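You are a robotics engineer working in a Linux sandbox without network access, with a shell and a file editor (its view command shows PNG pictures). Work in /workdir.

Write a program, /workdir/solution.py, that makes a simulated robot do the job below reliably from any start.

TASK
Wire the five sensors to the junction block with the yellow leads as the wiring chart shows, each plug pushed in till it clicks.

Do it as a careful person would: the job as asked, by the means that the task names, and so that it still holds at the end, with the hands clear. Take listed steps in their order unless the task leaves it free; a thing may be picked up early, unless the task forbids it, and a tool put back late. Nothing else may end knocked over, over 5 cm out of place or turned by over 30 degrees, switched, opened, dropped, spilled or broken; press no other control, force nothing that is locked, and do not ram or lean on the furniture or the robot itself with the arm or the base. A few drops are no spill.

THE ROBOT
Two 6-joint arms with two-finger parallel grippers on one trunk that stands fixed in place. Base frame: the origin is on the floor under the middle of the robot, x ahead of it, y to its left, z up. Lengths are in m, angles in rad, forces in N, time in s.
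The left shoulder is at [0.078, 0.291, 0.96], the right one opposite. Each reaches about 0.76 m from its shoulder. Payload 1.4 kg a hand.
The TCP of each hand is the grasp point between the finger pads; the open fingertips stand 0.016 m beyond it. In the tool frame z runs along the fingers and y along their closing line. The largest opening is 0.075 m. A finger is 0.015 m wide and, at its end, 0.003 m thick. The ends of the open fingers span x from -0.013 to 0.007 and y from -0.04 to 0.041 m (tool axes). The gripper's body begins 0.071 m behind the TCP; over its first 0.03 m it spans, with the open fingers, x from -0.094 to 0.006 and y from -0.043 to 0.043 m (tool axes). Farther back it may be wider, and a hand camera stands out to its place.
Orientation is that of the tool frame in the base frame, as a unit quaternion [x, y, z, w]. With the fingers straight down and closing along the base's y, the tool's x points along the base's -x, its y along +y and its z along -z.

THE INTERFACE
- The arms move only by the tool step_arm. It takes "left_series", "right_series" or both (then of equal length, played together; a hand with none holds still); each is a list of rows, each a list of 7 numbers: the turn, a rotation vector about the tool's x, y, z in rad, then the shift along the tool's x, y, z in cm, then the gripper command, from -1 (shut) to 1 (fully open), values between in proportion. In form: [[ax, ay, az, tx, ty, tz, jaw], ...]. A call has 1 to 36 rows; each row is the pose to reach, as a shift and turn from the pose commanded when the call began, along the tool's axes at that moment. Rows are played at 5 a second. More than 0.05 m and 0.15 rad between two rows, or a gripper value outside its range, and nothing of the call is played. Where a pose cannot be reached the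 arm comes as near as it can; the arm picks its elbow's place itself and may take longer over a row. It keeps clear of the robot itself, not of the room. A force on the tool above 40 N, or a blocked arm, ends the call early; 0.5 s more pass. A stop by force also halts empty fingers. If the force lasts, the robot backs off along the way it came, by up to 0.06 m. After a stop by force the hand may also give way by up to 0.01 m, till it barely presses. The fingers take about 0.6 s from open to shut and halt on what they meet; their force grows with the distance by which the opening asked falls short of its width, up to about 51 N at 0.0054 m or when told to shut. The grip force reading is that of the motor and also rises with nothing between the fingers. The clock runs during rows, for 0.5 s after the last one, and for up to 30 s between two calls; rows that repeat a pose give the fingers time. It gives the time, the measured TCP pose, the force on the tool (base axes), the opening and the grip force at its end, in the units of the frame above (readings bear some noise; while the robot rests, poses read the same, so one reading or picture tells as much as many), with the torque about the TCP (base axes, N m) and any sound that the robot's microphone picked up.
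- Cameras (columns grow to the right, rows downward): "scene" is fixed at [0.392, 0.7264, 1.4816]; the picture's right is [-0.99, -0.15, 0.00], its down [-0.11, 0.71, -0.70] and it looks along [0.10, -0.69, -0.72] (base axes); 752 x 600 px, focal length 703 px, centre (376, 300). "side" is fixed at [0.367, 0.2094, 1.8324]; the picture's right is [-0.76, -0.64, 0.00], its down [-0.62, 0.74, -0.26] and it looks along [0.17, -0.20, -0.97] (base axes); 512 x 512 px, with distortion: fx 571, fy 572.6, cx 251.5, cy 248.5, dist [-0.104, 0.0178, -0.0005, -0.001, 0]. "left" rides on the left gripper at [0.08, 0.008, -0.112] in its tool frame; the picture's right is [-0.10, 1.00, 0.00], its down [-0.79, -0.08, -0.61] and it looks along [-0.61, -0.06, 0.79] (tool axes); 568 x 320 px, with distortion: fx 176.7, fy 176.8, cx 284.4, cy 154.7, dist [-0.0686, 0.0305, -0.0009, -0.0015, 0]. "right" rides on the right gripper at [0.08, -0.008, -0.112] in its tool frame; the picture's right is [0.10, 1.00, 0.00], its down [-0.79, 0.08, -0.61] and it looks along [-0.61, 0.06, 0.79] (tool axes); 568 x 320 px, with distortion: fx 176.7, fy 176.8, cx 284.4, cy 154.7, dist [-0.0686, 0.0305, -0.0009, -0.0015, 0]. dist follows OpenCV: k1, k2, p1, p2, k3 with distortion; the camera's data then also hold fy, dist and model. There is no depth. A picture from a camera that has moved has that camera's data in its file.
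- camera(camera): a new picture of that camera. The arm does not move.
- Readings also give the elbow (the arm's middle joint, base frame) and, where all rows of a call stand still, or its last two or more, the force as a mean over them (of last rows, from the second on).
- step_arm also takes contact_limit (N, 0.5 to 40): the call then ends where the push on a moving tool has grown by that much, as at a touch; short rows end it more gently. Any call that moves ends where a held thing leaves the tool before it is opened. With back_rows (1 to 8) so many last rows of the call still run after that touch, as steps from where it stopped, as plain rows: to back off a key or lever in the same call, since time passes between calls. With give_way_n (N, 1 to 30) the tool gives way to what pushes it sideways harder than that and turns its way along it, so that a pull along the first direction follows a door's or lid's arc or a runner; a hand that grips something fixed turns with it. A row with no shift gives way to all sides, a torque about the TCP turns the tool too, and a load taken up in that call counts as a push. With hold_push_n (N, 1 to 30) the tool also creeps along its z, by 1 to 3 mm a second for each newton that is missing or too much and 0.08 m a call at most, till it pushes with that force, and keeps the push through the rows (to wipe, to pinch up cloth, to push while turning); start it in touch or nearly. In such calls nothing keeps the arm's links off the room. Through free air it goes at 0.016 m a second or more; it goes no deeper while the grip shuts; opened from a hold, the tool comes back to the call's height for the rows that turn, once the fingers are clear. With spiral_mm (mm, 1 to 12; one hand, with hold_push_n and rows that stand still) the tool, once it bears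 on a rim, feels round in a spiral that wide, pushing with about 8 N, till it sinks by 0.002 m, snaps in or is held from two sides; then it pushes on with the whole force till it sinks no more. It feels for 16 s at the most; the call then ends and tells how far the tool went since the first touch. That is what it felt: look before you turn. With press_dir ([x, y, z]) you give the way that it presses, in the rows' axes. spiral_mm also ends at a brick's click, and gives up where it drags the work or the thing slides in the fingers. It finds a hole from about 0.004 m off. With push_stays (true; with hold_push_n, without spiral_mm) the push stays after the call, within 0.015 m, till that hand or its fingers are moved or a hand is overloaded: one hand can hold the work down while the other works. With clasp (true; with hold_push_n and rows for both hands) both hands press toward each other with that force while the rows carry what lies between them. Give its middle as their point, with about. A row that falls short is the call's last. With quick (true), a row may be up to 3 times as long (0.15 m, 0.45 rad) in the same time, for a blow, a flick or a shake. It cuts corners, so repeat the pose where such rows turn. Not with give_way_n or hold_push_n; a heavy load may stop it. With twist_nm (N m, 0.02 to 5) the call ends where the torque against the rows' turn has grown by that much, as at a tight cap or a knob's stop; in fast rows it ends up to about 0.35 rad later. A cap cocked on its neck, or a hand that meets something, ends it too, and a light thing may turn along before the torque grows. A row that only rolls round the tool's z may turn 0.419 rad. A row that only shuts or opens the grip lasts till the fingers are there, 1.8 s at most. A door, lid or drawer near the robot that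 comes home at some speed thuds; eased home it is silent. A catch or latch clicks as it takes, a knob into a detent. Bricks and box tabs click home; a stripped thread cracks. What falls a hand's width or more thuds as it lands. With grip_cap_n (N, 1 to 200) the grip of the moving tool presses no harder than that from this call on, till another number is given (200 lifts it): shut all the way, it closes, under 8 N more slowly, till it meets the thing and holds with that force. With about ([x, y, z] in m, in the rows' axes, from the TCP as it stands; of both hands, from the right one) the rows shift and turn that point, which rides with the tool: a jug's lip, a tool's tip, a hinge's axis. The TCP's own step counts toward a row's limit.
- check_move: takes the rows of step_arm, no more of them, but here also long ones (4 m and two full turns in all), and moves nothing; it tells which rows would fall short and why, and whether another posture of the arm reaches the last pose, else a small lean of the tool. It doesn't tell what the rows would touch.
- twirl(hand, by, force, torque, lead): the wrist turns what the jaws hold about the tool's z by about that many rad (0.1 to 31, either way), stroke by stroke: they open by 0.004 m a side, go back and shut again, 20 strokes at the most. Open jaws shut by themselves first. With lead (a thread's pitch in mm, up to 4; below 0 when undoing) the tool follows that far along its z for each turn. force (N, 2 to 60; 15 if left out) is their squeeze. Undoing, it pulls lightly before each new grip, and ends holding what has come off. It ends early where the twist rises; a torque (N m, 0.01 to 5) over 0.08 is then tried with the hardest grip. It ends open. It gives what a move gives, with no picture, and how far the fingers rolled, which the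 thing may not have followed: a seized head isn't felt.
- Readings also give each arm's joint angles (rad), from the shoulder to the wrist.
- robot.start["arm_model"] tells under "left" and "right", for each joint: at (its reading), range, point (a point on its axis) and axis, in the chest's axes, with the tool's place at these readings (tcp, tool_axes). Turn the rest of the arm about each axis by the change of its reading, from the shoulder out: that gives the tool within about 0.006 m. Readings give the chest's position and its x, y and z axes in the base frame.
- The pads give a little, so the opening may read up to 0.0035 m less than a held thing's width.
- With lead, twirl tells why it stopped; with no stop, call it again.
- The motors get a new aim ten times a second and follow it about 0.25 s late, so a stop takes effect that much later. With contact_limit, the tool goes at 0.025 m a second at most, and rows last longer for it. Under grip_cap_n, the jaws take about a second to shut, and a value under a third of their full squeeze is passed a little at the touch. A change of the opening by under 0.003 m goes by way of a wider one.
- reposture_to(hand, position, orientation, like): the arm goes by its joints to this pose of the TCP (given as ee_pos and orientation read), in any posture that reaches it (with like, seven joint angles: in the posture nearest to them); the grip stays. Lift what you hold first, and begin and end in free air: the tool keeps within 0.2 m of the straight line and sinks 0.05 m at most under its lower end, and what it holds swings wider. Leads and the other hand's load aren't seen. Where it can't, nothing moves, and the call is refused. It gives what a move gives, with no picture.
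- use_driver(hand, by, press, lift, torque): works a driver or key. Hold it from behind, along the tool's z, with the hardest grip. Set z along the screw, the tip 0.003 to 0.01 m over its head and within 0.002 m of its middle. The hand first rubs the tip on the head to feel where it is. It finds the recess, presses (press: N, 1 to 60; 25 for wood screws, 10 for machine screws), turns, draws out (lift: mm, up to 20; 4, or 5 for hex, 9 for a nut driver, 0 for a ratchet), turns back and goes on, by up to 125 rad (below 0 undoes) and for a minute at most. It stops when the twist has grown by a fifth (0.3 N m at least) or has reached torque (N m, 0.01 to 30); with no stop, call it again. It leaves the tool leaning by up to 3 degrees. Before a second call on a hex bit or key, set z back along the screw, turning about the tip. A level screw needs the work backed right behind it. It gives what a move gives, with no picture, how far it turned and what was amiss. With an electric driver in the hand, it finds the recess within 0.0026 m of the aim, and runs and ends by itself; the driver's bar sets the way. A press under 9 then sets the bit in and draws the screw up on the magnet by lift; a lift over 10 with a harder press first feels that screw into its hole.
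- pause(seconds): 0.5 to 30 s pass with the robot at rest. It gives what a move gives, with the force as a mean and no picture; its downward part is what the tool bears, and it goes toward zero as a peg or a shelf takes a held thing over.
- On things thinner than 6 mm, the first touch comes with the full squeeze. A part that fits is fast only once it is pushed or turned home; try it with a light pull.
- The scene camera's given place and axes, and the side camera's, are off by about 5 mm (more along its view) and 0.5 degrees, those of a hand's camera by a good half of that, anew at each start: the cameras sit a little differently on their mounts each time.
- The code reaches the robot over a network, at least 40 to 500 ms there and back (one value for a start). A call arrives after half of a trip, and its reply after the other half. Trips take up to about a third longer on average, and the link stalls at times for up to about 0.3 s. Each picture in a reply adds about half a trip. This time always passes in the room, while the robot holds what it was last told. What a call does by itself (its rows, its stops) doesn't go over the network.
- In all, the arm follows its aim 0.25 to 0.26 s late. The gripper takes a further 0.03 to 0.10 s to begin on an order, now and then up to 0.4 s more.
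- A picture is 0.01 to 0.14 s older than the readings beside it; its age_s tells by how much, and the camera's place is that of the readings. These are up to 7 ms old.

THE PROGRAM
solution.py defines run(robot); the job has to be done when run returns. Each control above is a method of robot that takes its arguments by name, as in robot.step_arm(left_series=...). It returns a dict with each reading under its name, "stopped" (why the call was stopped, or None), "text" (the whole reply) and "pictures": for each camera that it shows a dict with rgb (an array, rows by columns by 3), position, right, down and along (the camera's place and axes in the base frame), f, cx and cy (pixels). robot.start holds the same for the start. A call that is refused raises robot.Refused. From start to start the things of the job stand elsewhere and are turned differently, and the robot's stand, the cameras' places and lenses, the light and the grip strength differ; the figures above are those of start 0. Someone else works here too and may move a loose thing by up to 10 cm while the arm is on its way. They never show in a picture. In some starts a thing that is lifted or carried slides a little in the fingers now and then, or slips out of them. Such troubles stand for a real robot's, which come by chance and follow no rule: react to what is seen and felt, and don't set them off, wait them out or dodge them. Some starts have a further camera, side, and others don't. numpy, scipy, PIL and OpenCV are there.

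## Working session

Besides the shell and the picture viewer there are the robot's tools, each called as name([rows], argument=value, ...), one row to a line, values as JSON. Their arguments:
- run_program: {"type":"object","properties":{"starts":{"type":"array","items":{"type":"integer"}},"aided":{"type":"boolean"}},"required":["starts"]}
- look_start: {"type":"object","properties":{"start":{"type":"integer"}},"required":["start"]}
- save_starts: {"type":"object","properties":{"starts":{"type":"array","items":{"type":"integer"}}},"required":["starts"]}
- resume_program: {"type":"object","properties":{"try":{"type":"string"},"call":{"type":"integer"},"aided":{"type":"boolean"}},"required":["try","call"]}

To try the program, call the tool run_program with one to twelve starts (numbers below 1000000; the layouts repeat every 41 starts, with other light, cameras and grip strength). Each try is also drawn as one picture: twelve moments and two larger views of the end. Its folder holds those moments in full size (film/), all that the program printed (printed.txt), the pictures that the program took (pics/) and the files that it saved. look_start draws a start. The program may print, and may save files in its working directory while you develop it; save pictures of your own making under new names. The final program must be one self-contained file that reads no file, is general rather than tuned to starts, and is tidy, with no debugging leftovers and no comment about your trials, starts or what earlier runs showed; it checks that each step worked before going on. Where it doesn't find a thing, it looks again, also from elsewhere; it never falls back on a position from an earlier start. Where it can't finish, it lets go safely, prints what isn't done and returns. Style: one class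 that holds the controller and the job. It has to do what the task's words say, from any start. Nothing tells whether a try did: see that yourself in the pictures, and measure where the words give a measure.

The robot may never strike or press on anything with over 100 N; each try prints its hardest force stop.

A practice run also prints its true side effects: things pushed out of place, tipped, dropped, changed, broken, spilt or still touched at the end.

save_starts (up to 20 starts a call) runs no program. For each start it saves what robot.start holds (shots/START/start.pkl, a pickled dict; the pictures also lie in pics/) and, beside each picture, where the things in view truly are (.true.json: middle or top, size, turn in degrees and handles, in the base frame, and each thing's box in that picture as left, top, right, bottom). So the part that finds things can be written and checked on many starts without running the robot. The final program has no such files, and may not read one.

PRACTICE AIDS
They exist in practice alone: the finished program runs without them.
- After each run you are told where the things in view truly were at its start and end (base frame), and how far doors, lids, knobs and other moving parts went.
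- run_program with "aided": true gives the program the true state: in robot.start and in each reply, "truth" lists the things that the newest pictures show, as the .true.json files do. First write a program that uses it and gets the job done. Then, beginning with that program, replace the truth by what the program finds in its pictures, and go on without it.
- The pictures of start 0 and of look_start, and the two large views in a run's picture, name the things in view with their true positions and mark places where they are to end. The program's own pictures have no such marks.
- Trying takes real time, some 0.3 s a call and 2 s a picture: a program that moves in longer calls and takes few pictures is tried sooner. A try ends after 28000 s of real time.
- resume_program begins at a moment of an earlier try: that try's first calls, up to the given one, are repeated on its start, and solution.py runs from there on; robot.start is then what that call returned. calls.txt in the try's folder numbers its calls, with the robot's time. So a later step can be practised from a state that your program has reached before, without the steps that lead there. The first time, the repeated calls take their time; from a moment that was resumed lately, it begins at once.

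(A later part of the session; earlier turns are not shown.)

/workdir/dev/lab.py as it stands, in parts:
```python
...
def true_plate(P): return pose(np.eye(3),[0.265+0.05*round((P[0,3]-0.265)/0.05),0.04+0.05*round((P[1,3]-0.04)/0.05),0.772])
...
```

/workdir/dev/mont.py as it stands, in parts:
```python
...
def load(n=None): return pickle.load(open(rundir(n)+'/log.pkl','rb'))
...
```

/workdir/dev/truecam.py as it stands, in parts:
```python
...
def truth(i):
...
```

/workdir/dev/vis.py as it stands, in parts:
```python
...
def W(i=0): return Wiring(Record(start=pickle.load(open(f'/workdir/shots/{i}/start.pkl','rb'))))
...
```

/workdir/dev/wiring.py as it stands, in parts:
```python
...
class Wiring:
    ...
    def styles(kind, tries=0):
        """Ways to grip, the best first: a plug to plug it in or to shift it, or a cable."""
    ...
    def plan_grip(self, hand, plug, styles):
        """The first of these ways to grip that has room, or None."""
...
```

```bash
cd /workdir && cat src/50_hand.py
```

```text
    # ------------------------------------------------------------- picking a plug

    def grip_pose(self, plug, style):
        """The pose that grips a lying plug with the fingertips down, and how it is then held."""
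        heading = turn(style.yaw * UP) @ plug.way
        rotation = turn(style.lean * heading) @ axes(
            heading * np.sin(style.tilt) - UP * np.cos(style.tilt), heading)
        point = plug.waist + (WAIST - style.back) * plug.way
        corners = np.vstack([(FINGER[:3] + [0, style.radius + MM, MM]) * [1, side, 1]
                             for side in (1, -1)]) @ rotation.T + point
        pinch = np.array([0, 0, ((corners[:, 2] - self.ground(corners)) / rotation[2, 2]).max()])
        way = rotation.T @ heading * np.sign(np.cos(style.yaw))
        return (pose(rotation, point - rotation @ pinch),
                Record(pinch=pinch, way=way, tip=pinch + style.back * way))

    @staticmethod
    def styles(kind, tries=0):
        """Ways to grip, the best first: a plug to plug it in or to shift it, or a cable."""
        yaws, leans = np.array([0, 0.25, -0.25]), np.array([0, 0.13, -0.13, 0.26, -0.26])
        tilts, best, back = (0.35, 0.25, 0.12), 0.35, GRIP - 0.002 * (tries % 2)
        if kind != "plug":
            yaws = np.add.outer([0, np.pi], np.r_[yaws, 0.5, -0.5, 0.75, -0.75]).ravel()
            tilts, best, back = (0.4, 0, -0.3, -0.55, -0.8), 0, (WAIST, 0.017, 0.038)[tries % 3]
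            leans = np.r_[leans, 0.38, -0.38] if kind == "shift" else leans[:3]
        return sorted((Record(yaw=yaw, tilt=tilt, lean=lean, back=back,
                              radius=CABLE_RADIUS if kind == "cable" else PLUG_RADIUS,
                              cost=1.5 * abs(np.sin(yaw)) + 1.5 * abs(lean) + abs(tilt - best))
                       for yaw, tilt, lean in itertools.product(yaws, tilts, leans)),
                      key=lambda style: style.cost)

    def plan_grip(self, hand, plug, styles):
        """The first of these ways to grip that has room, or None."""
        for style in styles:
            tool, held = self.grip_pose(plug, style)
            if held.pinch[2] < 0.0152 and all(
                    self.room(hand, shifted(tool, up * UP)) > 0.003 for up in (0, 0.03)):
                return style
        return None

    def opening(self, hand):
        return self.reading[hand + "_opening"]

    def holds_plug(self, hand):
        return 0.011 < self.opening(hand) < 0.0142

    def pick(self, hand, plug, style):
        """Grip a lying plug, guided by the hand's camera; how it is held, or None."""
        def goal(height):
            return shifted(self.grip_pose(plug, style)[0], height * UP)

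        self.jaw[hand] = (AJAR + 0.016 * abs(np.sin(style.yaw))) / abs(np.cos(style.yaw))
        if not self.travel(hand, goal(0.06)):
            return None
        for height, reach, swing in ((0.02, 0.02, 0.5), (0.013, 0.006, 0.2)):
            plug = self.fit_plug(self.look(hand), plug.waist, plug.way, reach, swing)
            self.p('pick fit', plug.waist, plug.way, plug.match)  #DEV
            if plug.match < 0.25 or self.room(hand, goal(0)) < -0.002:
                return None
            self.glide(hand, goal(height))
        self.settle(hand, goal(0.013), np.zeros(3), (0.0015, 0.0015, 0.004))
        self.glide(hand, goal(-0.002), 0.004)
        if self.tool(hand)[2, 3] > goal(0.002)[2, 3]:
            # A finger stands on a cable or on the plate's edge: draw it in and go on down.
            self.p('high', *self.err(hand, goal(0)))  #DEV
            self.set_jaw(hand, self.jaw[hand] - 0.008, grip_cap_n=GENTLE)
            self.glide(hand, goal(-0.004), 0.004)
        self.p('landed', *self.err(hand, goal(0)), self.force(hand))  #DEV
        self.set_jaw(hand, PINCH, rows=6, grip_cap_n=GENTLE)
        self.p('gentle', self.opening(hand), *self.err(hand, goal(0)))  #DEV
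        if self.opening(hand) > 0.0142 and abs(np.sin(style.yaw)) < 0.3:
            # Another cable lies against the plug: grip again just above it.
            self.set_jaw(hand, AJAR)
            self.glide(hand, shifted(self.tool(hand), 0.003 * UP))
            self.set_jaw(hand, PINCH, rows=6)
            self.p('gentle again', self.opening(hand), *self.err(hand, goal(0)))  #DEV
        self.set_jaw(hand, PINCH, rows=3, grip_cap_n=FIRM)
        self.p('shut', self.opening(hand), self.reading[hand + '_gripper_force'], *self.err(hand, goal(0)))  #DEV
        if not self.holds_plug(hand):
            self.let_go(hand)
            return None
        held = self.grip_pose(plug, style)[1]
        held.tip = held.tip + held.way * ((goal(0) - self.tool(hand))[:3, 3] @ plug.way)
        self.glide(hand, goal(0.03), 0.01)
        return held

    def lay_down(self, hand, held, goal, height, anchor):
        """Put what the hand holds on the table, in a pose as for gripping it there."""
        goal = shifted(goal, max(self.table + 0.004 - apply(goal, held.tip)[2], MM) * UP)
        if self.travel(hand, shifted(goal, 0.025 * UP), height, anchor):
            self.glide(hand, goal, 0.008)
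        self.let_go(hand)

    def let_go(self, hand):
        self.glide(hand, self.tool(hand), urge=1)
        self.set_jaw(hand, max(AJAR, self.opening(hand) + 0.01), rows=3)
        self.glide(hand, shifted(self.tool(hand), 0.03 * UP), 0.01)

    # ------------------------------------------------- turning a plug and plugging it in

    def holding(self, held, tip, azimuth, slant=0.0):
        """The tool's pose with a held plug's tip here and its tail slanting away by so much."""
        out = turn(azimuth * UP) @ self.plate[:3, 0]
        tilt = self.angle(held) - slant
        rotation = axes(out * np.sin(tilt) - UP * np.cos(tilt), -out)
        return pose(rotation, tip - rotation @ held.tip)

    @staticmethod
    def angle(held):
        """The angle between a held plug and the fingers."""
        return np.arctan2(held.way[0], held.way[2])

    @staticmethod
    def turned(held, angle):
        """The held plug once it has turned in the fingers to this angle."""
        way = np.array([np.sin(angle), 0, np.cos(angle)])
        centre = held.pinch - 0.0015 * held.way
        return Record(pinch=centre + 0.0015 * way, way=way,
                      tip=centre + way * np.linalg.norm(held.tip - centre))

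    def plan_seat(self, hand, held, socket):
        """The best azimuth from which to plug in, or None."""
        mouth, options = apply(self.plate, SOCKETS[socket]), []
        for azimuth in np.arange(-1.6, 1.61, 0.2):
            tool = self.holding(held, mouth, azimuth)
            room = min(self.room(hand, shifted(tool, -PIN * UP), -15 * UP, held.tip),
                       self.room(hand, shifted(tool, 0.03 * UP)))
            if room > 0.002:
                options.append(Record(azimuth=azimuth,
                                      cost=0.5 * abs(azimuth) + 100 * max(0.012 - room, 0)))
        return min(options, key=lambda option: option.cost, default=None)

    def pivot_pose(self, held, plan, slant):
        """The pose in which the held plug touches the wall at this slant."""
        clear = max(PIN_RADIUS * np.cos(slant), PLUG_RADIUS * np.cos(slant) - PIN * np.sin(slant))
        return self.holding(self.turned(held, plan.angle + slant),
                            plan.spot + clear * self.plate[:3, 0], plan.azimuth, slant)

    def plan_pivot(self, hand, held, socket, origin):
        """Where and how far to turn a held plug so that it can go into this socket, or None."""
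        plans, origin = [], self.on_plate(origin)
        for angle in (0.6, 0.48, 0.38, 0.28, 0.18):
            seat = self.plan_seat(hand, self.turned(held, angle + 0.05), socket)
            for place, azimuth in itertools.product(SOCKETS, (0, 0.25, -0.25) if seat else ()):
                crowd = sum(np.exp(-((place[1] - SOCKETS[s, 1]) / 0.08) ** 2) for s in self.seated)
                detour = abs(place[1] - origin[1]) + 1.2 * abs(place[1] - SOCKETS[socket, 1])
                spot = apply(self.plate, [0.02 - place[0], place[1], place[2] - 0.022])
                plans.append(Record(spot=spot, azimuth=azimuth, angle=angle,
                                    cost=seat.cost + abs(angle - 0.4) + 0.5 * crowd + detour
                                    + 2 * abs(azimuth)))
        for plan in sorted(plans, key=lambda plan: plan.cost):
            if all(self.room(hand, self.pivot_pose(held, plan, slant), -3 * self.plate[:3, 0],
                             held.tip) > 0.002 for slant in (self.angle(held) - plan.angle, 0.1)):
                return plan
        return None

    def pivot(self, hand, held, plan, anchor):
        """Stand the plug upright in a light grip by pressing it against a wall; how it is held."""
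        out, slant = turn(plan.azimuth * UP) @ self.plate[:3, 0], self.angle(held) - plan.angle
        start = self.pivot_pose(held, plan, slant)
        if not self.travel(hand, shifted(start, 0.012 * out + 0.01 * UP), CRUISE, anchor):
            return None
        self.look(hand)
        if not self.holds_plug(hand):
            return None
        self.settle(hand, shifted(start, 0.003 * out), held.tip, (0.004, 0.004, 0.002), 2)
        self.set_jaw(hand, PINCH, rows=4, grip_cap_n=LIGHT)
        flat, gaps = apply(self.pivot_pose(held, plan, 0), held.pinch), [1, 1]
        for push in np.arange(0.8, 6.3, 0.6):
            slant = max(slant - 0.3, 0)
            if not (self.glide(hand, self.pivot_pose(held, plan, slant), 0.003, -push * out, held.tip)
                    and self.holds_plug(hand)):
                break
            gaps.append((apply(self.tool(hand), held.pinch) - flat) @ out)
            if gaps[-1] < 0.002 and gaps[-3] - gaps[-1] < 0.001:
                break
        self.p('pivot', push, np.round(1000 * np.array(gaps[2:]), 1), self.reading[hand + '_gripper_force'])  #DEV
        self.set_jaw(hand, 0 if self.holds_plug(hand) else PINCH, rows=3, grip_cap_n=FIRM)
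        view = self.look(hand, fix=False)
        wall = self.surface(view, plan.spot, self.plate[:3, 0])
        self.report(hand, self.turned(held, plan.angle), 'flat')  #DEV
        self.glide(hand, shifted(self.tool(hand), 0.006 * out), 0.01)
        self.glide(hand, shifted(self.tool(hand), 0.006 * out + 0.04 * UP))
        if not self.holds_plug(hand):
            return None
        held = self.see_held([view, self.look(hand)], self.turned(held, plan.angle), wall)
        self.report(hand, held, 'walled' if wall else 'unwalled')  #DEV
        return held

    def press(self, hand, held, rotation, force):
        """Push the held plug down where it stands; how high its tip then is."""
        goal = pose(rotation, apply(self.tool(hand), held.tip) - rotation @ held.tip)
        self.glide(hand, goal, 0.002, -force * UP, held.tip, urge=1)
        self.p('press', force, np.round(1000 * (apply(self.tool(hand), held.tip) - self.mouth), 1), self.force(hand))  #DEV
        return apply(self.tool(hand), held.tip)[2]

    def push_home(self, hand, held, tool):
        """Lower the plug from over its socket, push it in and rock it; True once it clicks."""
        heard, top = len(self.sounds), apply(tool, held.tip)[2]
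        self.settle(hand, shifted(tool, 0.004 * UP), held.tip, (0.001, 0.001, 0.002))
        self.glide(hand, shifted(tool, -0.002 * UP), 0.002, urge=1)
        self.look(hand, False); self.report(hand, held, 'touch')  #DEV
        side = tool[:3, 1]
        for force, nod, roll in ((4, 0, 0), (9, 0, 0), (15, 0, 0), (16, 0.12, 0), (16, -0.12, 0),
                                 (17, 0, 0.1), (17, 0, -0.1), (20, 0, 0)):
            rock = turn(nod * side + roll * np.cross(side, UP))
            depth = top - self.press(hand, held, rock @ tool[:3, :3], force)
            if "snap" in self.sounds[heard:]:
                return True
            if force == 15 and depth < 0.005:
                break
        self.look(hand, False); self.report(hand, held, 'failed')  #DEV
        self.press(hand, held, tool[:3, :3], 1)
        return "snap" in self.sounds[heard:]

    def seat(self, hand, held, socket, anchor):
        """Plug in an upright plug, feeling around if its pin misses the hole; True if it clicks."""
        mouth, shape = apply(self.plate, SOCKETS[socket]), held
        self.mouth = mouth  #DEV
        for ahead, aside in ((0, 0), (2, 0), (-2, 0), (0, 2), (0, -2), (4, 0), (-4, 0)):
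            plan = self.plan_seat(hand, held, socket)
            if not plan:
                break
            across = self.holding(held, mouth, plan.azimuth)[:3, 1]
            tool = self.holding(held, mouth + (ahead * np.cross(across, UP) + aside * across) * MM,
                                plan.azimuth)
            near = np.linalg.norm((tool - self.tool(hand))[:2, 3]) < 0.045
            if not self.travel(hand, shifted(tool, 0.016 * UP), 0 if near else CRUISE, anchor):
                break
            views = [self.look(hand)]
            self.glide(hand, shifted(tool, 0.007 * UP))
            views.append(self.look(hand))
            if not self.holds_plug(hand):
                break
            seen = self.see_held(views, held)
            self.report(hand, held, 'over'); self.report(hand, seen, 'again')  #DEV
            if abs(self.angle(seen) - self.angle(shape)) > 0.22:
                break
            if np.linalg.norm(seen.tip - held.tip) > 0.003:
                held = seen
                tool = self.holding(held, mouth, plan.azimuth)
            if self.push_home(hand, held, tool):
                return True
            self.glide(hand, shifted(tool, 0.012 * UP), 0.005)
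        return False
```

```bash
cd /workdir && cat src/70_job.py dev/sol_job.py dev/lab.py
```

```text
    # ----------------------------------------------------------------------- the job

    def calibrate(self, hand, views):
        """Look at the plate from three poses, so that the arm's errors become known."""
        side = HANDS[hand]
        out = max(0.0, 0.33 - self.plate[0, 3])
        for place, z, x in (((out, 0.16 * side, 0.14), (0.3, 0, -1), (-1, 0, 0)),
                            ((out / 2, 0.14 * side, 0.09), (0.3, 0.1 * side, -1), (0, side, 0)),
                            ((out, 0.14 * side, 0.12), (0.7, -0.3 * side, -1), (-1, 0, 0))):
            self.travel(hand, pose(axes(z, x), apply(self.plate, place)), 0.1)
            views.append(self.look(hand))
            self.p('calibrate', hand, views[-1].fixed, np.round(views[-1].support))  #DEV
        done = sum(view.fixed for view in views) >= 2 and self.fix_fingers(views)
        self.park(hand)
        return done

    def prepare(self):
        """Find the plate and calibrate both arms."""
        views = {hand: [self.view_of(hand, self.robot.start["pictures"][hand])] for hand in HANDS}
        for hand in HANDS:
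            self.relax(hand)
            self.park(hand)
            views[hand].append(self.look(hand, fix=False))
        if not self.find_plate(self.look("scene")):
            return False
        return all([self.calibrate(hand, views[hand]) for hand in HANDS])

    def plan_plug(self, plug, socket, tries):
        """The hand and grip that take a lying plug to a socket, or None."""
        options = []
        for hand in HANDS:
            style = self.plan_grip(hand, plug, self.styles("plug", tries))
            plan = style and self.plan_pivot(hand, self.grip_pose(plug, style)[1], socket, plug.waist)
            if plan:
                across = max(0, -HANDS[hand] * apply(self.plate, SOCKETS[socket])[1])
                options.append(Record(hand=hand, style=style, cost=style.cost + plan.cost + 3 * across))
        return min(options, key=lambda option: option.cost, default=None)

    def plug_in(self, plug, socket, option, anchor):
        hand = option.hand
        held = self.pick(hand, plug, option.style)
        if not held:
            return False
        self.report(hand, held, 'lifted')  #DEV
        held = self.see_held([self.look(hand)], held)
        self.report(hand, held, 'seen')  #DEV
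        plan = self.plan_pivot(hand, held, socket, plug.waist)
        self.p('pivot plan', plan)  #DEV
        upright = plan and self.pivot(hand, held, plan, anchor)
        if upright and self.seat(hand, upright, socket, anchor):
            self.seated.add(socket)
        if socket in self.seated or self.opening(hand) < 0.01:
            self.let_go(hand)
        else:
            self.lay_down(hand, upright or held, self.grip_pose(plug, option.style)[0], CRUISE, anchor)
        return socket in self.seated

    def clutter(self, view, plugs):
        """How much lies on the table around each of these places for a plug."""
        around = np.array(list(itertools.product(np.arange(-0.04, 0.031, 0.005),
                                                 np.arange(-0.024, 0.025, 0.003))))
        points = [plug.waist + around @ [plug.way, np.cross(UP, plug.way)] for plug in plugs]
        maps = sample(self.lead_maps(view), project(view, points), 1.0)
        return (maps[..., CABLE] + maps[..., BLACK]).mean(1)

    def plan_shift(self, plug, socket, other, view, tries):
        """A hand and a rough grip to move a plug, and a place from which it can be plugged in."""
        plain = self.styles("plug")[0]
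        places = [Record(waist=apply(self.plate, [x, y, TABLE_Z * MM + PLUG_RADIUS]),
                         way=turn(angle * UP) @ self.plate[:3, 0])
                  for x in (0.085, 0.11, 0.14, 0.17) for y in np.arange(-0.36, 0.41, 0.04)
                  for angle in np.radians(np.arange(75, 286, 15))]
        places = [place for place in places if np.linalg.norm(place.waist - other) < 0.9 * LEAD
                  or np.linalg.norm(place.waist - other) < np.linalg.norm(plug.waist - other)]
        held = self.grip_pose(places[0], plain)[1]
        able = [hand for hand in HANDS if self.plan_pivot(hand, held, socket, plug.waist)]
        styles = {hand: self.plan_grip(hand, plug, self.styles("shift", tries)) for hand in HANDS}
        movers = sorted((hand for hand in HANDS if styles[hand]), key=lambda h: styles[h].cost)
        for place, clutter in zip(places, self.clutter(view, places)):
            place.cost = (4 * np.linalg.norm(place.waist - plug.waist) + 10 * clutter
                          - 0.3 * place.way @ (plug.way + unit(place.waist - other)))
        for place in sorted(places, key=lambda place: place.cost)[:600 * bool(movers)]:
            askew = [Record(waist=place.waist, way=turn(a * UP) @ place.way) for a in (0.3, -0.3)]
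            if not any(all(self.room(hand, self.grip_pose(p, plain)[0]) > 0.005 for p in askew)
                       for hand in able):
                continue
            for hand in movers:
                style = Record(**{**vars(styles[hand]), "lean": 0,
                                  "yaw": np.pi * round(styles[hand].yaw / np.pi)})
                goal = self.grip_pose(place, style)[0]
                if self.room(hand, goal) > 0.004:
                    return Record(hand=hand, style=styles[hand], goal=goal, place=place)
        return None

    def shift(self, plug, plan, anchor):
        """Take a plug to a better place on the table."""
        held = self.pick(plan.hand, plug, plan.style)
        if held:
            self.lay_down(plan.hand, held, plan.goal, 0.02, anchor)
import sys; sys.path.insert(0,'/workdir/dev')
from lab import *
def survey(w):
    for h in HANDS: w.park(h)
    if 'side' in w.cams: w.look('side',tag='survey')
    v=w.look('scene',tag='survey'); L=w.tleads()
    for l in L:
        for p in l:
            p.up=p.tilt<20 and p.c[2]>w.table+0.04; p.z=p.c[2]-w.table
            f=w.fit_plug(v,p.c,w.plate[:3,1],0.006,np.pi); p.way=f.way; p.waist=f.waist; p.waist[2]=w.ground(p.waist)+PLUG_RADIUS
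    w.checkpoint(); return v,L
def job(w):
    w.cams=list(w.robot.start['pictures']); w.p(w.prepare())
    for sensor,port in [(7,0),(8,4),(6,3),(5,1),(9,2)]:
        anchor=None
        for socket in (port,sensor):
            for k in range(4):
                v,L=survey(w); L=[l for l in L if len(l)==2]
                if anchor is None:
                    l=min([l for l in L if not(l[0].up or l[1].up)],key=lambda l:l[0].waist[0]+l[1].waist[0]); p=min(l,key=lambda p:p.waist[1]*SOCKETS[sensor,1])
                else: l=[l for l in L if l[0].up!=l[1].up][0]; p=l[int(l[0].up)]
                q=[x for x in l if x is not p][0]
                o=k!=2 and w.plan_plug(p,socket,k); w.p('PLUG',socket,w.on_plate(p.waist),p.way,p.z,o and (o.hand,o.style.yaw,o.style.tilt,o.style.lean))
                if not o:
                    o=w.plan_shift(p,socket,q.c,v,k); w.p('SHIFT',o and (o.hand,o.style.yaw,o.style.tilt,o.style.lean,w.on_plate(o.place.waist),o.place.way))
                    if not o: return
                    w.shift(p,o,anchor)
                elif w.plug_in(p,socket,o,anchor): break
            else: return
            anchor=apply(w.plate,SOCKETS[socket]+0.04*UP)
    survey(w)
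run=guarded(job)
import sys, pickle, os, time
sys.path.insert(0,'/workdir/dev')
from wiring import *
np.set_printoptions(precision=4,suppress=True,linewidth=170)
def true_plate(P): return pose(np.eye(3),[0.265+0.05*round((P[0,3]-0.265)/0.05),0.04+0.05*round((P[1,3]-0.04)/0.05),0.772])
class Lab(Wiring):
    """development wrapper: logs, checkpoints"""
    def __init__(s,robot,state=None):
        s.out=open('out.txt','w',buffering=1); s.log=[]
        if state:
            super().__init__(Record(start=pickle.load(open('/workdir/shots/0/start.pkl','rb')))); s.__dict__.update(pickle.load(open(state,'rb'))); s.robot=robot; s.pattern=s.plug_pattern()
            s.reading.update({k:v for k,v in robot.start.items()})
        else: super().__init__(robot); s.calls=0
        outer=s
        class R:
            start=robot.start; Refused=robot.Refused
            def __getattr__(_,n):
                f=getattr(robot,n)
                def g(**kw):
                    outer.calls+=1; r=f(**kw)
                    if 'truth' in r: outer.truth=r['truth']
                    if n!='camera':
                        for l in r['text'].split('\n'):
                            if l.strip() and not l.startswith(('left_','right_','chest','clock','left joints','right joints','stops so')): outer.p('   >>',n,l)
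                    return r
                return g
        s.robot=R(); s.truth=robot.start.get('truth')
    def p(s,*a): print(f'[{s.calls} {s.reading["clock"]:.0f}s]',' '.join(str(round(x,4) if isinstance(x,float) else x) for x in a).replace('array','').replace('namespace','').replace('np.float64',''),file=s.out)
    def look(s,name,fix=True,tag=''):
        e0=s.tool(name) if name in HANDS else None; v=super().look(name,fix)
        if fix and name in HANDS and (not v.fixed or np.abs(s.err(name,e0)[0]).max()>4): s.p('look',name,v.fixed,np.round(v.support),*s.err(name,e0))
        s.log.append(dict(cam=name,tag=f'{s.calls} {tag}',pic=dict(rgb=v.rgb.astype(np.uint8)),view={k:x for k,x in v.__dict__.items() if k!='rgb'},plate=s.plate,truth=s.truth,seated=set(s.seated),
                     tool={h:s.tool(h) for h in HANDS},error={h:s.error[h].copy() for h in HANDS},r={k:x for k,x in s.reading.items() if k not in('pictures','arm_model','truth')}))
        return v
    def checkpoint(s,name=None):
        pickle.dump({k:({a:b for a,b in v.items() if a!='pictures'} if k=='reading' else v) for k,v in s.__dict__.items() if k not in('out','log','robot')},open(f'state_{s.calls}.pkl','wb')); s.p('CHECKPOINT',name)
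    def save(s): pickle.dump(s.log,open('log.pkl','wb'))
    def tplugs(s): return [t for t in s.truth if t['name']=='sensor plug']
    def tnear(s,p):
        t=min(s.tplugs(),key=lambda t:np.linalg.norm(np.subtract(t['centre'],p))); return np.array(t['centre']),t['tilt'],t['yaw']
    def own(s): return s.plate@np.linalg.inv(true_plate(s.plate))
    def tleads(s):
        L=[]
        for t in s.truth:
            if t['name']=='sensor lead' or (t['name']=='sensor plug' and (not L or len(L[-1])==2)): L.append([])
            if t['name']=='sensor plug': L[-1].append(Record(c=apply(s.own(),t['centre']),tilt=t['tilt']))
        return L
    def report(s,h,held,tag):
        T=s.tool(h); c=held.tip-0.0225*held.way; out=''
        P=[p for l in s.tleads() for p in l if np.linalg.norm(p.c-apply(T,c))<0.02] if s.truth else []
        if P: out=f'err {np.round(1000*(apply(np.linalg.inv(T),P[0].c)-c),1)} tilt {P[0].tilt} at {np.round(1000*s.on_plate(P[0].c),1)}'
        s.p(tag,'est',np.round(held.tip*1000,1),round(np.degrees(np.arctan2(held.way[0],held.way[2]))),round(getattr(held,'match',0),2),'tilt',round(np.degrees(np.arccos(-T[2,:3]@held.way))),out)
    def err(s,h,goal):
        t=s.tool(h); return np.round((t[:3,3]-goal[:3,3])*1000,1),np.round(np.degrees(Rotation.from_matrix(t[:3,:3]@goal[:3,:3].T).as_rotvec()),1)
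    def go(s,h,goal,**kw):
        q=s.posture(h,goal)
        if s.margin(h,q)<0: s.p('MARGIN',s.margin(h,q),q)
        return s.play(h,[q],**kw)
def guarded(f,state=None):
    def run(robot):
        w=Lab(robot,state)
        try: f(w)
        except Exception:
            import traceback; w.p(traceback.format_exc()); print(traceback.format_exc())
        w.save()
    return run
```

View /workdir/start0/pics/000_scene.png

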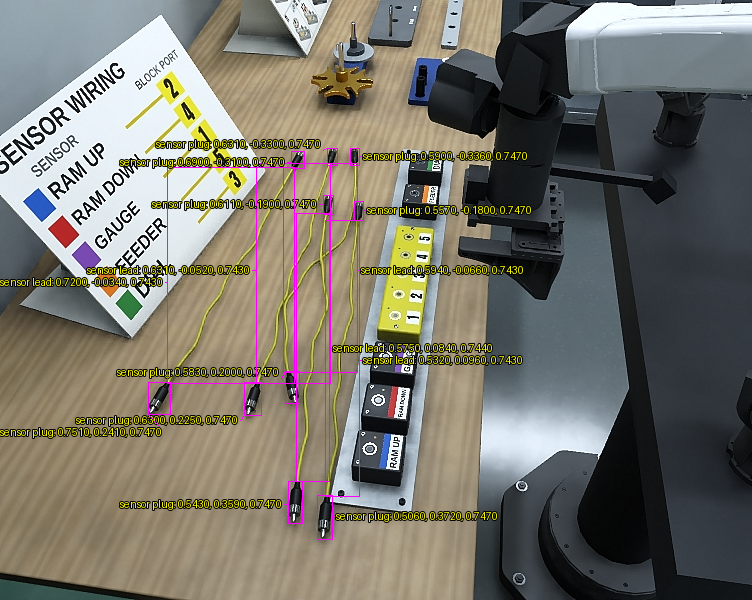

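```bash
cd /workdir && ls runs | tail -30 && ls runs/025_start18 && cat dev/sm.py dev/fa.py dev/pr.py dev/gd.py dev/lg.sh dev/pv.py dev/ov.py dev/sv.py dev/t3.py dev/truecam.py dev/mont.py dev/ed.py dev/t12.py dev/vis.py
```

```text
014_start5
015_start5
016_start5
017_start5
018_start5
019_start5
020_start1
020_start12
020_start17
020_start9
021_start11
021_start7
022_start12
022_start18
022_start2
022_start7
023_start12
023_start18
023_start2
023_start5
023_start7
023_start9
024_start18
024_start5
025_start12
025_start18
025_start3
025_start5
025_start7
025_start9
calls.txt
film
film.png
log.pkl
out.txt
pics
printed.txt
solution.py
state_114.pkl
state_161.pkl
state_210.pkl
state_23.pkl
state_256.pkl
state_273.pkl
state_410.pkl
state_456.pkl
state_615.pkl
state_650.pkl
state_68.pkl
# one line per attempt
import sys,re,glob
for d in sorted(glob.glob('/workdir/runs/%03d_start%s'%(int(sys.argv[1]),sys.argv[2] if len(sys.argv)>2 else '*'))):
    print('==',d[-11:]); cur=''
    for l in open(d+'/out.txt'):
        t=l.split(); n=t[0][1:] if t else ''
        if re.search(r'\] (PLUG|SHIFT|DRAG)',l):
            if cur: print(cur)
            x=re.findall(r'-?\d*\.\d*',(l+'[').split('[',2)[2])[:2]; h=re.search(r"'(l|r)",l)
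            cur=f"{n} {t[2][0]}{t[3] if t[2]=='PLUG' else ''}{h.group(1) if h else '-'} {float(x[0])*1000:.0f},{float(x[1])*1000:.0f}" if len(x)>1 else l.strip()
        elif ' high ' in l: cur+=' high'
        elif ' shut ' in l: cur+=' o%.1f'%(1000*float(t[3]))
        elif 'walled est' in l and 'err' in l: cur+=(' U' if 'unw' in l else ' w')
        elif 'touch est' in l and 'err' in l: cur+=' t'+l.split('tilt')[-1].split()[0]
        elif 'snap' in l: cur+=' OK'
        elif '>>' in l: cur+=' R' if 'out of reach' in l else ' LEFT' if 'left the tool' in l else ' {'+' '.join(t[4:])[:60]+'}'
        elif 'Error' in l or 'NOTE' in l: cur+=' !'+l.strip()[:100]
    print(cur, l.split(']')[0])
# first attempt after each pivot: errors
import sys,re,glob
for d in sorted(glob.glob('/workdir/runs/%03d_start*'%int(sys.argv[1]))):
    st=0
    for l in open(d+'/out.txt'):
        g=lambda:re.sub(r' +',' ',l.split('err')[1].split('tilt')[0].strip()); at=lambda:re.sub(r'[ .]+',' ',l.split(' at ')[1].strip())
        if 'PLUG' in l: sock=l.split()[3]+(re.search(r"'(l|r)",l) or 'xx')[1]
        if 'err' in l:
            if 'walled est' in l: cur=f"{d.split('start')[1]} {l.split()[0][1:]} s{sock} w{g()}"; st=1
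            elif st==1 and 'over est' in l: cur+=f' o{g()}'
            elif st==1 and 'again est' in l: cur+=f' a{g()} {at()}'
            elif st==1 and 'touch est' in l: cur+=f' t{g()} {at()}'
            elif st==1 and 'failed est' in l: print(cur,at()); st=0
        if st==1 and 'look' in l and 'False' in l: cur+=' NOREG'
        if st==1 and 'snap' in l: print(cur,'OK'); st=0
import sys,re; sys.path.insert(0,'/workdir/dev')
from mont import rundir
for r in sys.argv[1:]:
    cur=None
    for l in open(rundir(r)+'/out.txt'):
        if 'PLUG' in l: sock=l.split()[3]
        if 'touch est' in l:
            t=int(l.split('tilt')[-1].split()[0]) if 'err' in l else 99; cur=f"{r} {l.split()[0][1:]} s{sock} tilt {t} "+re.sub(r'[ .]+',' ',l.split(' at ')[-1].strip())+' :'
        if cur and ' press ' in l: cur+=' '+re.findall(r'\[([^\]]*)\]',l)[1].split()[2]
        if cur and('snap' in l or 'failed' in l):
            if t<21: print(cur,'SNAP' if 'snap' in l else '')
            cur=None
import sys,re,glob,numpy as np
R=[]
for d in sorted(sum([glob.glob('/workdir/runs/%03d_start*'%int(a)) for a in sys.argv[1:]],[])):
    ops=[float(l.split()[3]) for l in open(d+'/out.txt') if ' shut ' in l]
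    for l in open(d+'/out.txt'):
        V=[np.array(x.split(),float) for x in re.findall(r'\[([-\d. ]+)\]',l)]
        if 'PLUG' in l: st=re.sub(r"[()' ]|eft|ight",'',l[l.find("('"):].strip()); ag=''
        if 'gentle again' in l: ag='again'
        if ' gentle 0' in l: g=float(l.split()[3])
        if ' shut ' in l: o=float(l.split()[3]); z=V[0][2]
        if 'lifted' in l: lift=V[0]
        if 'seen est' in l and 'err' in l:
            a=np.radians(float(l.split(']')[2].split()[0])); w=np.array([np.sin(a),0,np.cos(a)]); c=V[0]-22.5*w+V[1]
            R.append([o,f"{d[-10:].replace('start','')} {l.split()[0][1:]} o{o*1000:.1f} g{g*1000:.1f} z{c[2]-c[0]/np.tan(a):.0f} s{22.5+c[0]/np.sin(a):.0f} h{z:.0f} {st} {ag}"])
        if 'flat est' in l and R: R[-1][1]+=' F'+(l.split('tilt')[-1].split()[0] if 'err' in l else '?')
R.sort(); n=(len(R)+1)//2
for a,b in zip(R[:n],R[n:]+[[0,'']]): print(a[1].ljust(62),b[1])
#!/bin/bash
# lg.sh run_start from to
r=$(printf "%03d_start%s" ${1%_*} ${1#*_})
awk -v a=$2 -v b=$3 '{n=substr($1,2)+0; if(n>=a&&n<=b){$2="";print}}' /workdir/runs/$r/out.txt | grep -vE "${4:-CHECKPOINT}" | cut -c1-${5:-140}
import sys; sys.path.insert(0,'/workdir/dev')
from vis import *
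# pv.py cols radius run:calls ...   (radius 0 = whole picture)
ims=[]; r0=int(sys.argv[2])
for r in sys.argv[3:]:
    r,_,sel=r.partition(':'); sel=eval(sel)
    for l in load(r):
        if int(l['tag'].split()[0]) in sel: ims.append(lab(crop(l['pic']['rgb'],(285,125),r=r0,z=max(1,135//r0)) if r0 else l['pic']['rgb'],r+' '+l['tag']))
mont(ims,int(sys.argv[1]))
import sys,re; sys.path.insert(0,'/workdir/dev')
from vis import *
# first 'over' picture after each pivot
ims=[]
for r in sys.argv[2:]:
    calls={}; f=0
    for l in open(rundir(r)+'/out.txt'):
        if ' pivot ' in l: f=1
        if 'over est' in l and f: calls[int(l[1:].split()[0])]=l.split('tilt')[-1].split()[0]; f=0
    for l in load(r):
        c=int(l['tag'].split()[0])
        if c in calls: ims.append(lab(crop(l['pic']['rgb'],(285,130),r=45,z=3)[:,45:-45],f'{r} {c} t{calls[c]}'))
mont(ims,int(sys.argv[1]))
import sys; sys.path.insert(0,'/workdir/dev')
from vis import *
# montage of survey pictures, cropped to the work area
ims=[]
for r in sys.argv[3:]:
    r,_,sel=r.partition(':'); L=[l for l in load(r) if l['cam']==sys.argv[1] and l['plate'] is not None]; w=W(0)
    if sel: L=[L[i] for i in eval(sel)]
    for l in L:
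        v=V(w,l); p=project(v,apply(w.plate,[(x,y,z) for x in(-0.08,0.27) for y in(-0.38,0.42) for z in(-0.03,0.05)])); a=np.maximum(p.min(0),0).astype(int); b=p.max(0).astype(int)
        ims.append(lab(l['pic']['rgb'][a[1]:b[1],a[0]:b[0]],r+' '+l['tag']))
mont(ims,int(sys.argv[2]),w=min(1900//int(sys.argv[2]),700))
import sys; sys.path.insert(0,'/workdir/dev')
from truecam import truth
from vis import *
P=pickle.load(open('/workdir/tmp/plates.pkl','rb'))
for i in eval(sys.argv[1]):
    w=W(i); w.plate=P[i,'scene']; w.table=w.plate[2,3]+TABLE_Z*MM; v=w.view_of('scene',w.robot.start['pictures']['scene']); t=time.time()
    F=w.find_plugs(v); T=[p for l in truth(i) for p in l]; got={}; false=[]
    for f in F:
        d=[np.linalg.norm((f.waist+0.0055*f.way-c)[:2]) for c,a in T]; k=int(np.argmin(d))
        if d[k]<0.02 and k not in got: got[k]=f; f.ang=np.degrees(np.arccos(np.clip(f.way@T[k][1],-1,1)))
        elif k not in got or np.linalg.norm(f.waist-got[k].waist)>0.011: false.append(round(float(f.match),2))
    t1=time.time(); ks=sorted(got); C=w.trace(v,[got[k] for k in ks]); tr=[C[a,b] for a in range(len(ks)) for b in range(a) if ks[a]//2==ks[b]//2]; fa=[C[a,b] for a in range(len(ks)) for b in range(a) if ks[a]//2!=ks[b]//2]
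    print(i,len(got),len(T),np.round(sorted(f.match for f in got.values())[:4],2),'ang',int(max(f.ang for f in got.values())),'false',false[:3],'trace',np.round(tr).astype(int),np.round(sorted(fa)[:3]).astype(int),f'{t1-t:.1f} {time.time()-t1:.1f}')
# refine a fixed camera's pose from the true boxes of the plugs (development only)
import json,pickle
from cam import *
from scipy.optimize import least_squares
def truth(i):
    th={}
    for c in ['scene','side','left','right']:
        for t in json.load(open(f'/workdir/shots/{i}/pics/000_{c}.true.json'))['things']:
            th.setdefault((t['name'],tuple(t.get('centre',[0]))),t)
    P=np.array([t['centre'] for t in th.values() if t['name']=='sensor plug'])
    leads=[]
    for t in th.values():
        if t['name']=='sensor lead':
            C=np.array(t['corners']); e=[C[C[:,1].argmax()],C[C[:,1].argmin()]]
            ids=[np.abs(np.linalg.norm(P-x-[0,s*0.026,0],axis=1)).argmin() for x,s in zip(e,(1,-1))]
            leads.append([(P[k],unit((P[k]-x)*[1,1,0])) for k,x in zip(ids,e)])
    return leads
def truecam(i,name):
    c=Cam(pickle.load(open(f'/workdir/shots/{i}/start.pkl','rb'))['pictures'][name])
    T=[t for t in json.load(open(f'/workdir/shots/{i}/pics/000_{name}.true.json'))['things'] if t['name']=='sensor plug' and 'box' in t]
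    X=np.array([t['centre'] for t in T]); B=np.array([t['box'] for t in T]); uv=(B[:,:2]+B[:,2:])/2
    p0,R0=c.p.copy(),c.R.copy()
    def f(v):
        c.p=p0+v[:3]; c.R=rotv(v[3:])@R0
        return np.r_[(c.proj(X)-uv).ravel()/0.5,v[:3]/0.004,v[3:]/0.006]
    r=least_squares(f,np.zeros(6),loss='soft_l1'); f(r.x); return c,r.x
import sys,pickle,cv2,numpy as np,glob
def last(): return sorted(glob.glob('/workdir/runs/*'),key=lambda s:int(s.split('/')[-1].split('_')[0]))[-1]
def rundir(n): return last() if n in('l',None) else (glob.glob(f'/workdir/runs/{int(n):03d}_*')[0] if '_' not in str(n) else '/workdir/runs/%03d_start%s'%(int(n.split('_')[0]),n.split('_')[1]))
def load(n=None): return pickle.load(open(rundir(n)+'/log.pkl','rb'))
def mont(ims,cols,out='/workdir/tmp/m.png',w=None):
    if w: ims=[cv2.resize(i,(w,int(i.shape[0]*w/i.shape[1])),interpolation=cv2.INTER_CUBIC if w>i.shape[1] else cv2.INTER_AREA) for i in ims]
    ims=[i if i.ndim==3 else np.dstack([i]*3) for i in ims]
    W=max(i.shape[1] for i in ims); rows=[]
    for k in range(0,len(ims),cols):
        ch=ims[k:k+cols]; H=max(i.shape[0] for i in ch); r=np.zeros((H,W*cols,3),np.uint8)
        for j,i in enumerate(ch): r[:i.shape[0],j*W:j*W+i.shape[1]]=np.clip(i,0,255)
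        rows.append(r)
    cv2.imwrite(out,np.vstack(rows)[...,::-1])
def lab(im,t):
    im=np.ascontiguousarray(im).copy(); cv2.putText(im,str(t),(3,13),0,0.45,(0,0,0),3); cv2.putText(im,str(t),(3,13),0,0.45,(0,255,255),1); return im
if __name__=='__main__':
    L=load(sys.argv[1]); idx=eval(sys.argv[2]) if len(sys.argv)>2 and sys.argv[2]!='all' else range(len(L))
    mont([lab(L[i]['pic']['rgb'],f"{i} {L[i]['cam']} {L[i]['tag']}") for i in idx],int(sys.argv[3]) if len(sys.argv)>3 else 3,w=int(sys.argv[4]) if len(sys.argv)>4 else None)
def sub(f,a,b):
    f='/workdir/'+(f if '.' in f else __import__('glob').glob(f'src/{f}*',root_dir='/workdir')[0]); s=open(f).read(); assert a in s,(f,a); open(f,'w').write(s.replace(a,b))
def cut(f,a,b,new):
    f='/workdir/'+(f if '.' in f else __import__('glob').glob(f'src/{f}*',root_dir='/workdir')[0]); s=open(f).read(); i=s.index(a); j=s.index(b,i+1) if b else len(s); open(f,'w').write(s[:i]+new+s[j:])
import sys,json; sys.path.insert(0,'/workdir/dev')
from vis import *
from lab import true_plate
PL=pickle.load(open('tmp/plates.pkl','rb'))
for i in range(20):
    w=W(i); P=PL[i]; P=P if isinstance(P,np.ndarray) else P[0]; w.plate=true_plate(P); w.table=0.74
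    T={}
    for f in glob.glob(f'shots/{i}/pics/*.true.json'):
        J=json.load(open(f)); J=J if isinstance(J,list) else J['things']
        for t in J:
            if t['name']=='sensor plug': T[tuple(t['centre'])]=t
    out=[]
    for c in T:
        c=np.array(c); way=np.array([0,np.sign(c[1]-w.plate[1,3]),0.]); p=Record(waist=c-0.005*way,way=way); h='left' if c[1]>0 else 'right'
        if w.plan_grip(h,p,w.styles('plug')): continue
        s=w.plan_grip(h,p,w.styles('shift')); r=np.linalg.norm((c-w.links[h].foot)[:2])
        if not s or s.cost>1.0: out.append(f"r{r:.2f} x{c[0]-w.plate[0,3]:.2f} y{c[1]:.2f} "+(f"({s.yaw:.2f},{s.tilt},{s.lean})" if s else 'NONE'))
    print(i,len(T),'; '.join(out))
import sys; sys.path.insert(0,'/workdir/dev')
from wiring import *; from mont import *; import time
np.set_printoptions(precision=4,suppress=True,linewidth=170)
def W(i=0): return Wiring(Record(start=pickle.load(open(f'/workdir/shots/{i}/start.pkl','rb'))))
def V(w,l):
    w.plate=l['plate']; w.error=l['error']; w.reading=l['r']
    if w.plate is not None: w.table=w.plate[2,3]+TABLE_Z*MM
    return Record(rgb=l['pic']['rgb'].astype(np.float32),**{k:v for k,v in l['view'].items() if k!='maps'})
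def outline(v,tip,way):
    b=unit(np.cross(way,tip-v.pose[:3,3])); P=[]
    for a,e,r,_ in PLUG: P+=[(a,r),(e,r)]
    P=np.array(P+[(a,-r) for a,r in P[::-1]])*MM
    return project(v,tip-P[:,:1]*way+P[:,1:]*b)
def crop(img,c,polys=(),r=45,z=4,pts=()):
    x0,y0=int(c[0])-r,int(c[1])-r
    im=cv2.warpAffine(np.clip(img,0,255).astype(np.uint8),np.array([[z,0,-x0*z],[0,z,-y0*z]],float),(2*r*z,2*r*z),flags=cv2.INTER_CUBIC)
    for k,p in enumerate(polys): cv2.polylines(im,[np.round((p-[x0,y0])*z*16).astype(np.int32)],True,[(255,0,255),(0,255,255),(0,255,0)][k%3],1,cv2.LINE_AA,4)
    for p in pts: cv2.circle(im,tuple(np.round((p-[x0,y0])*z).astype(int).tolist()),2,(255,0,0),-1)
    return im
```

```bash
cd /workdir && cat > dev/t12.py <<'E'
import sys,json; sys.path.insert(0,'/workdir/dev')
from truecam import truth
from vis import *
from lab import true_plate
PL=pickle.load(open('tmp/plates.pkl','rb'))
for i in range(20):
    w=W(i); w.plate=true_plate(PL[i,'scene']); w.table=0.74
    out=[]
    for n,l in enumerate(truth(i)):
      for c,way in l:
        p=Record(waist=c-0.005*way,way=way); h='left' if c[1]>0 else 'right'
        if w.plan_grip(h,p,w.styles('plug')): continue
        s=w.plan_grip(h,p,w.styles('shift')); r=np.linalg.norm((c-w.links[h].foot)[:2])
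        out.append(f"L{n} r{r:.2f} x{c[0]-w.plate[0,3]:.2f} y{c[1]:.2f} "+(f"({s.yaw:.2f},{s.tilt},{s.lean})" if s else 'NONE'))
    print(i,round(w.plate[0,3],3),'; '.join(out))
E
python3 dev/t12.py
```

```text
0 0.465 L4 r0.69 x0.29 y0.24 NONE; L4 r0.63 x0.22 y-0.31 (2.89,0,-0.38)
1 0.315 L4 r0.59 x0.26 y-0.02 (3.14,0,-0.26)
2 0.415 L4 r0.62 x0.24 y-0.13 (0.00,0,0.38)
3 0.315 
4 0.415 L4 r0.67 x0.28 y-0.09 (-0.75,-0.8,0.13)
5 0.415 L0 r0.48 x0.05 y-0.04 (0.00,-0.3,-0.13)
6 0.465 L3 r0.63 x0.21 y0.17 (3.39,0.4,0.38); L4 r0.73 x0.33 y0.23 NONE; L4 r0.66 x0.26 y-0.32 (-0.75,-0.8,0.13)
7 0.315 
8 0.315 
9 0.265 
10 0.465 L0 r0.44 x0.03 y0.23 NONE; L2 r0.64 x0.24 y-0.30 (0.50,0.4,0.26); L3 r0.61 x0.20 y0.33 (0.00,0,-0.38); L4 r0.69 x0.27 y0.41 NONE; L4 r0.58 x0.15 y-0.13 (0.00,-0.3,0.26)
11 0.315 
12 0.265 
13 0.465 L3 r0.63 x0.21 y0.17 (3.39,0,0.38); L4 r0.63 x0.22 y-0.20 (2.89,0.4,-0.38)
14 0.415 L3 r0.61 x0.25 y0.22 (0.00,0,-0.38); L4 r0.62 x0.26 y0.34 (3.14,0,0.38); L4 r0.68 x0.32 y-0.21 NONE
15 0.415 L3 r0.60 x0.22 y0.14 (3.14,0,0.26); L4 r0.68 x0.32 y0.21 NONE
16 0.365 L3 r0.62 x0.30 y-0.15 (0.00,-0.3,0.38); L4 r0.60 x0.26 y-0.08 (0.00,0,0.38)
17 0.265 
18 0.365 
19 0.315 
```

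```bash
cd /workdir && python3 dev/gd.py 25 && python3 dev/sm.py 25 18
```

```text
25_18 222 o11.9 g13.0 z12 s36 h-0 r,0.0,0.35,0.0  F4           025_3 218 o12.4 g13.0 z14 s36 h2 l,0.25,0.12,0.26  F?
25_12 205 o12.1 g12.8 z8 s37 h-3 l,0.0,0.35,0.0  F2            025_3 39 o12.4 g14.6 z19 s30 h6 r,0.0,0.25,-0.13 again F1
025_5 111 o12.2 g13.0 z13 s36 h-0 l,0.0,0.35,0.0  F20          025_3 81 o12.4 g12.7 z13 s36 h2 l,0.25,0.35,0.0  F14
025_5 185 o12.2 g13.0 z13 s35 h1 l,0.0,0.35,0.0  F4            025_7 101 o12.4 g13.0 z13 s36 h2 l,0.0,0.35,0.0  F5
25_18 126 o12.2 g13.0 z12 s33 h-0 l,0.25,0.35,0.0  F0          025_7 143 o12.4 g13.0 z14 s34 h2 l,0.0,0.35,0.0  F0
25_18 172 o12.2 g13.0 z11 s35 h-1 r,0.0,0.35,0.0  F1           025_7 214 o12.4 g13.0 z9 s34 h-1 r,0.0,0.35,0.0  F4
25_18 33 o12.2 g13.0 z12 s37 h1 r,0.0,0.35,0.0  F6             025_7 260 o12.4 g13.1 z11 s35 h-1 r,0.0,0.35,0.0  F0
25_18 420 o12.2 g13.0 z8 s37 h-1 r,0.0,0.35,0.0  F2 F?         025_7 322 o12.4 g13.0 z15 s32 h2 l,0.0,0.35,0.0  F1
25_18 82 o12.2 g13.0 z11 s35 h-0 l,0.0,0.35,0.0  F0            025_7 33 o12.4 g13.0 z14 s34 h2 r,0.0,0.35,0.0  F1
025_9 108 o12.3 g12.9 z8 s34 h-1 l,0.0,0.35,0.0  F0            025_5 36 o12.5 g13.5 z18 s33 h4 l,0.0,0.35,-0.13  F0
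025_9 153 o12.3 g12.9 z6 s36 h-3 l,0.0,0.35,0.0  F1            025_7 477 o12.6 g13.1 z6 s36 h-1 l,0.0,0.35,0.0  F12
025_9 199 o12.3 g12.9 z8 s36 h-3 r,0.0,0.35,0.0  F2            25_18 284 o12.6 g13.7 z13 s33 h-1 l,-0.25,0.35,-0.26  F0
025_9 273 o12.3 g12.9 z8 s36 h-3 r,0.0,0.35,0.0  F9            025_5 274 o12.7 g13.5 z14 s37 h0 r,0.0,0.35,0.26  F26
025_9 34 o12.3 g12.9 z12 s35 h1 r,0.0,0.12,0.0  F2             25_18 630 o13.0 g14.4 z10 s33 h1 l,0.0,0.25,0.0 again F?
25_12 52 o12.3 g13.0 z9 s34 h-2 l,0.0,0.35,0.0  F0             025_3 399 o13.2 g13.8 z11 s34 h1 l,0.0,0.35,0.0  F?
== 025_start18
23 P0r 76,-192 o12.2 w t3 OK
68 P7l 110,313 o12.2 w t1 OK
114 P4l 31,388 high o12.2 w t1 OK
161 P8r 174,-126 o12.2 w t2 OK
210 P3r 110,-357 o11.9 w t1 OK
256 P6l 208,106 o10.8
273 P6l 216,105 o12.6 w t2 t4 t2 t2 t1 t1 t1 OK
410 P1r 132,-165 o12.2 w t2 OK
456 P5l 142,154 o12.2 R R R R R R R R R R
615 P5l 101,242 o13.0 LEFT
650 P5- 27,326
[650 1008s] SHIFT None [650 1008s
```

```bash
cd /workdir && python3 dev/sv.py scene 3 '25_18:[1,3,5,7,9,11]'
```

```text
Traceback (most recent call last):
  File "/workdir/dev/sv.py", line 7, in <module>
    if sel: L=[L[i] for i in eval(sel)]
               ~^^^
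IndexError: list index out of range
```

View /workdir/tmp/m.png

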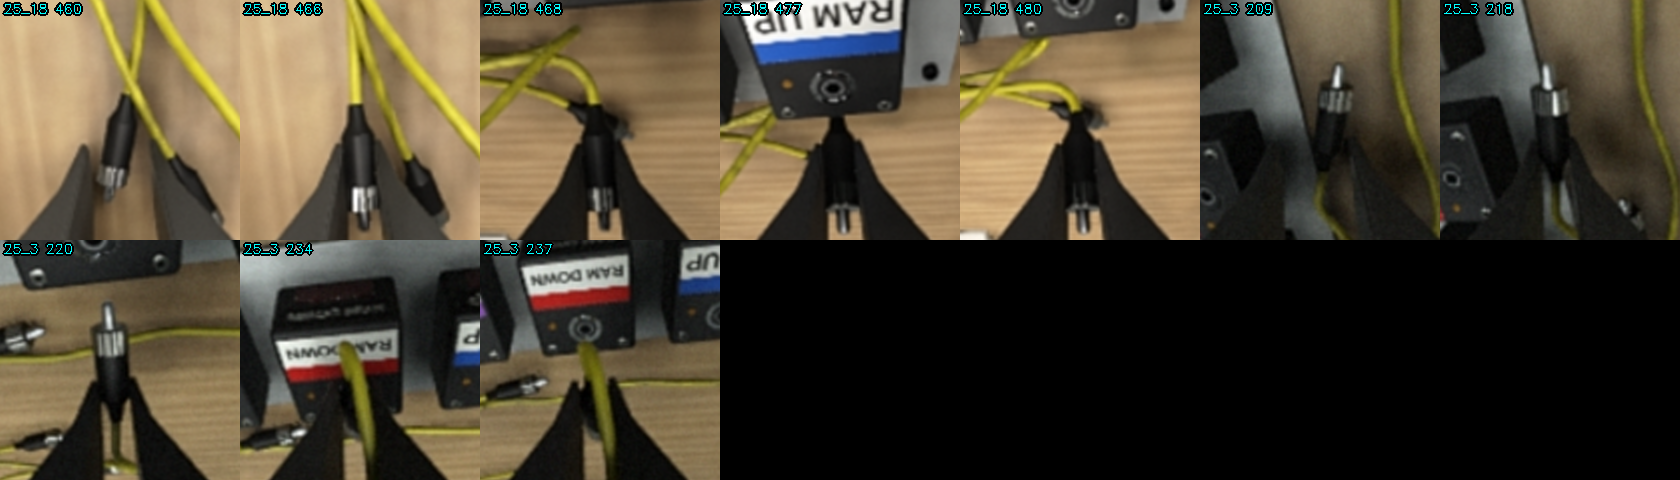

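```bash
cd /workdir && python3 dev/sv.py scene 3 '25_18:[1,3,5,6,8,10]'
```

```text
(no output)
```

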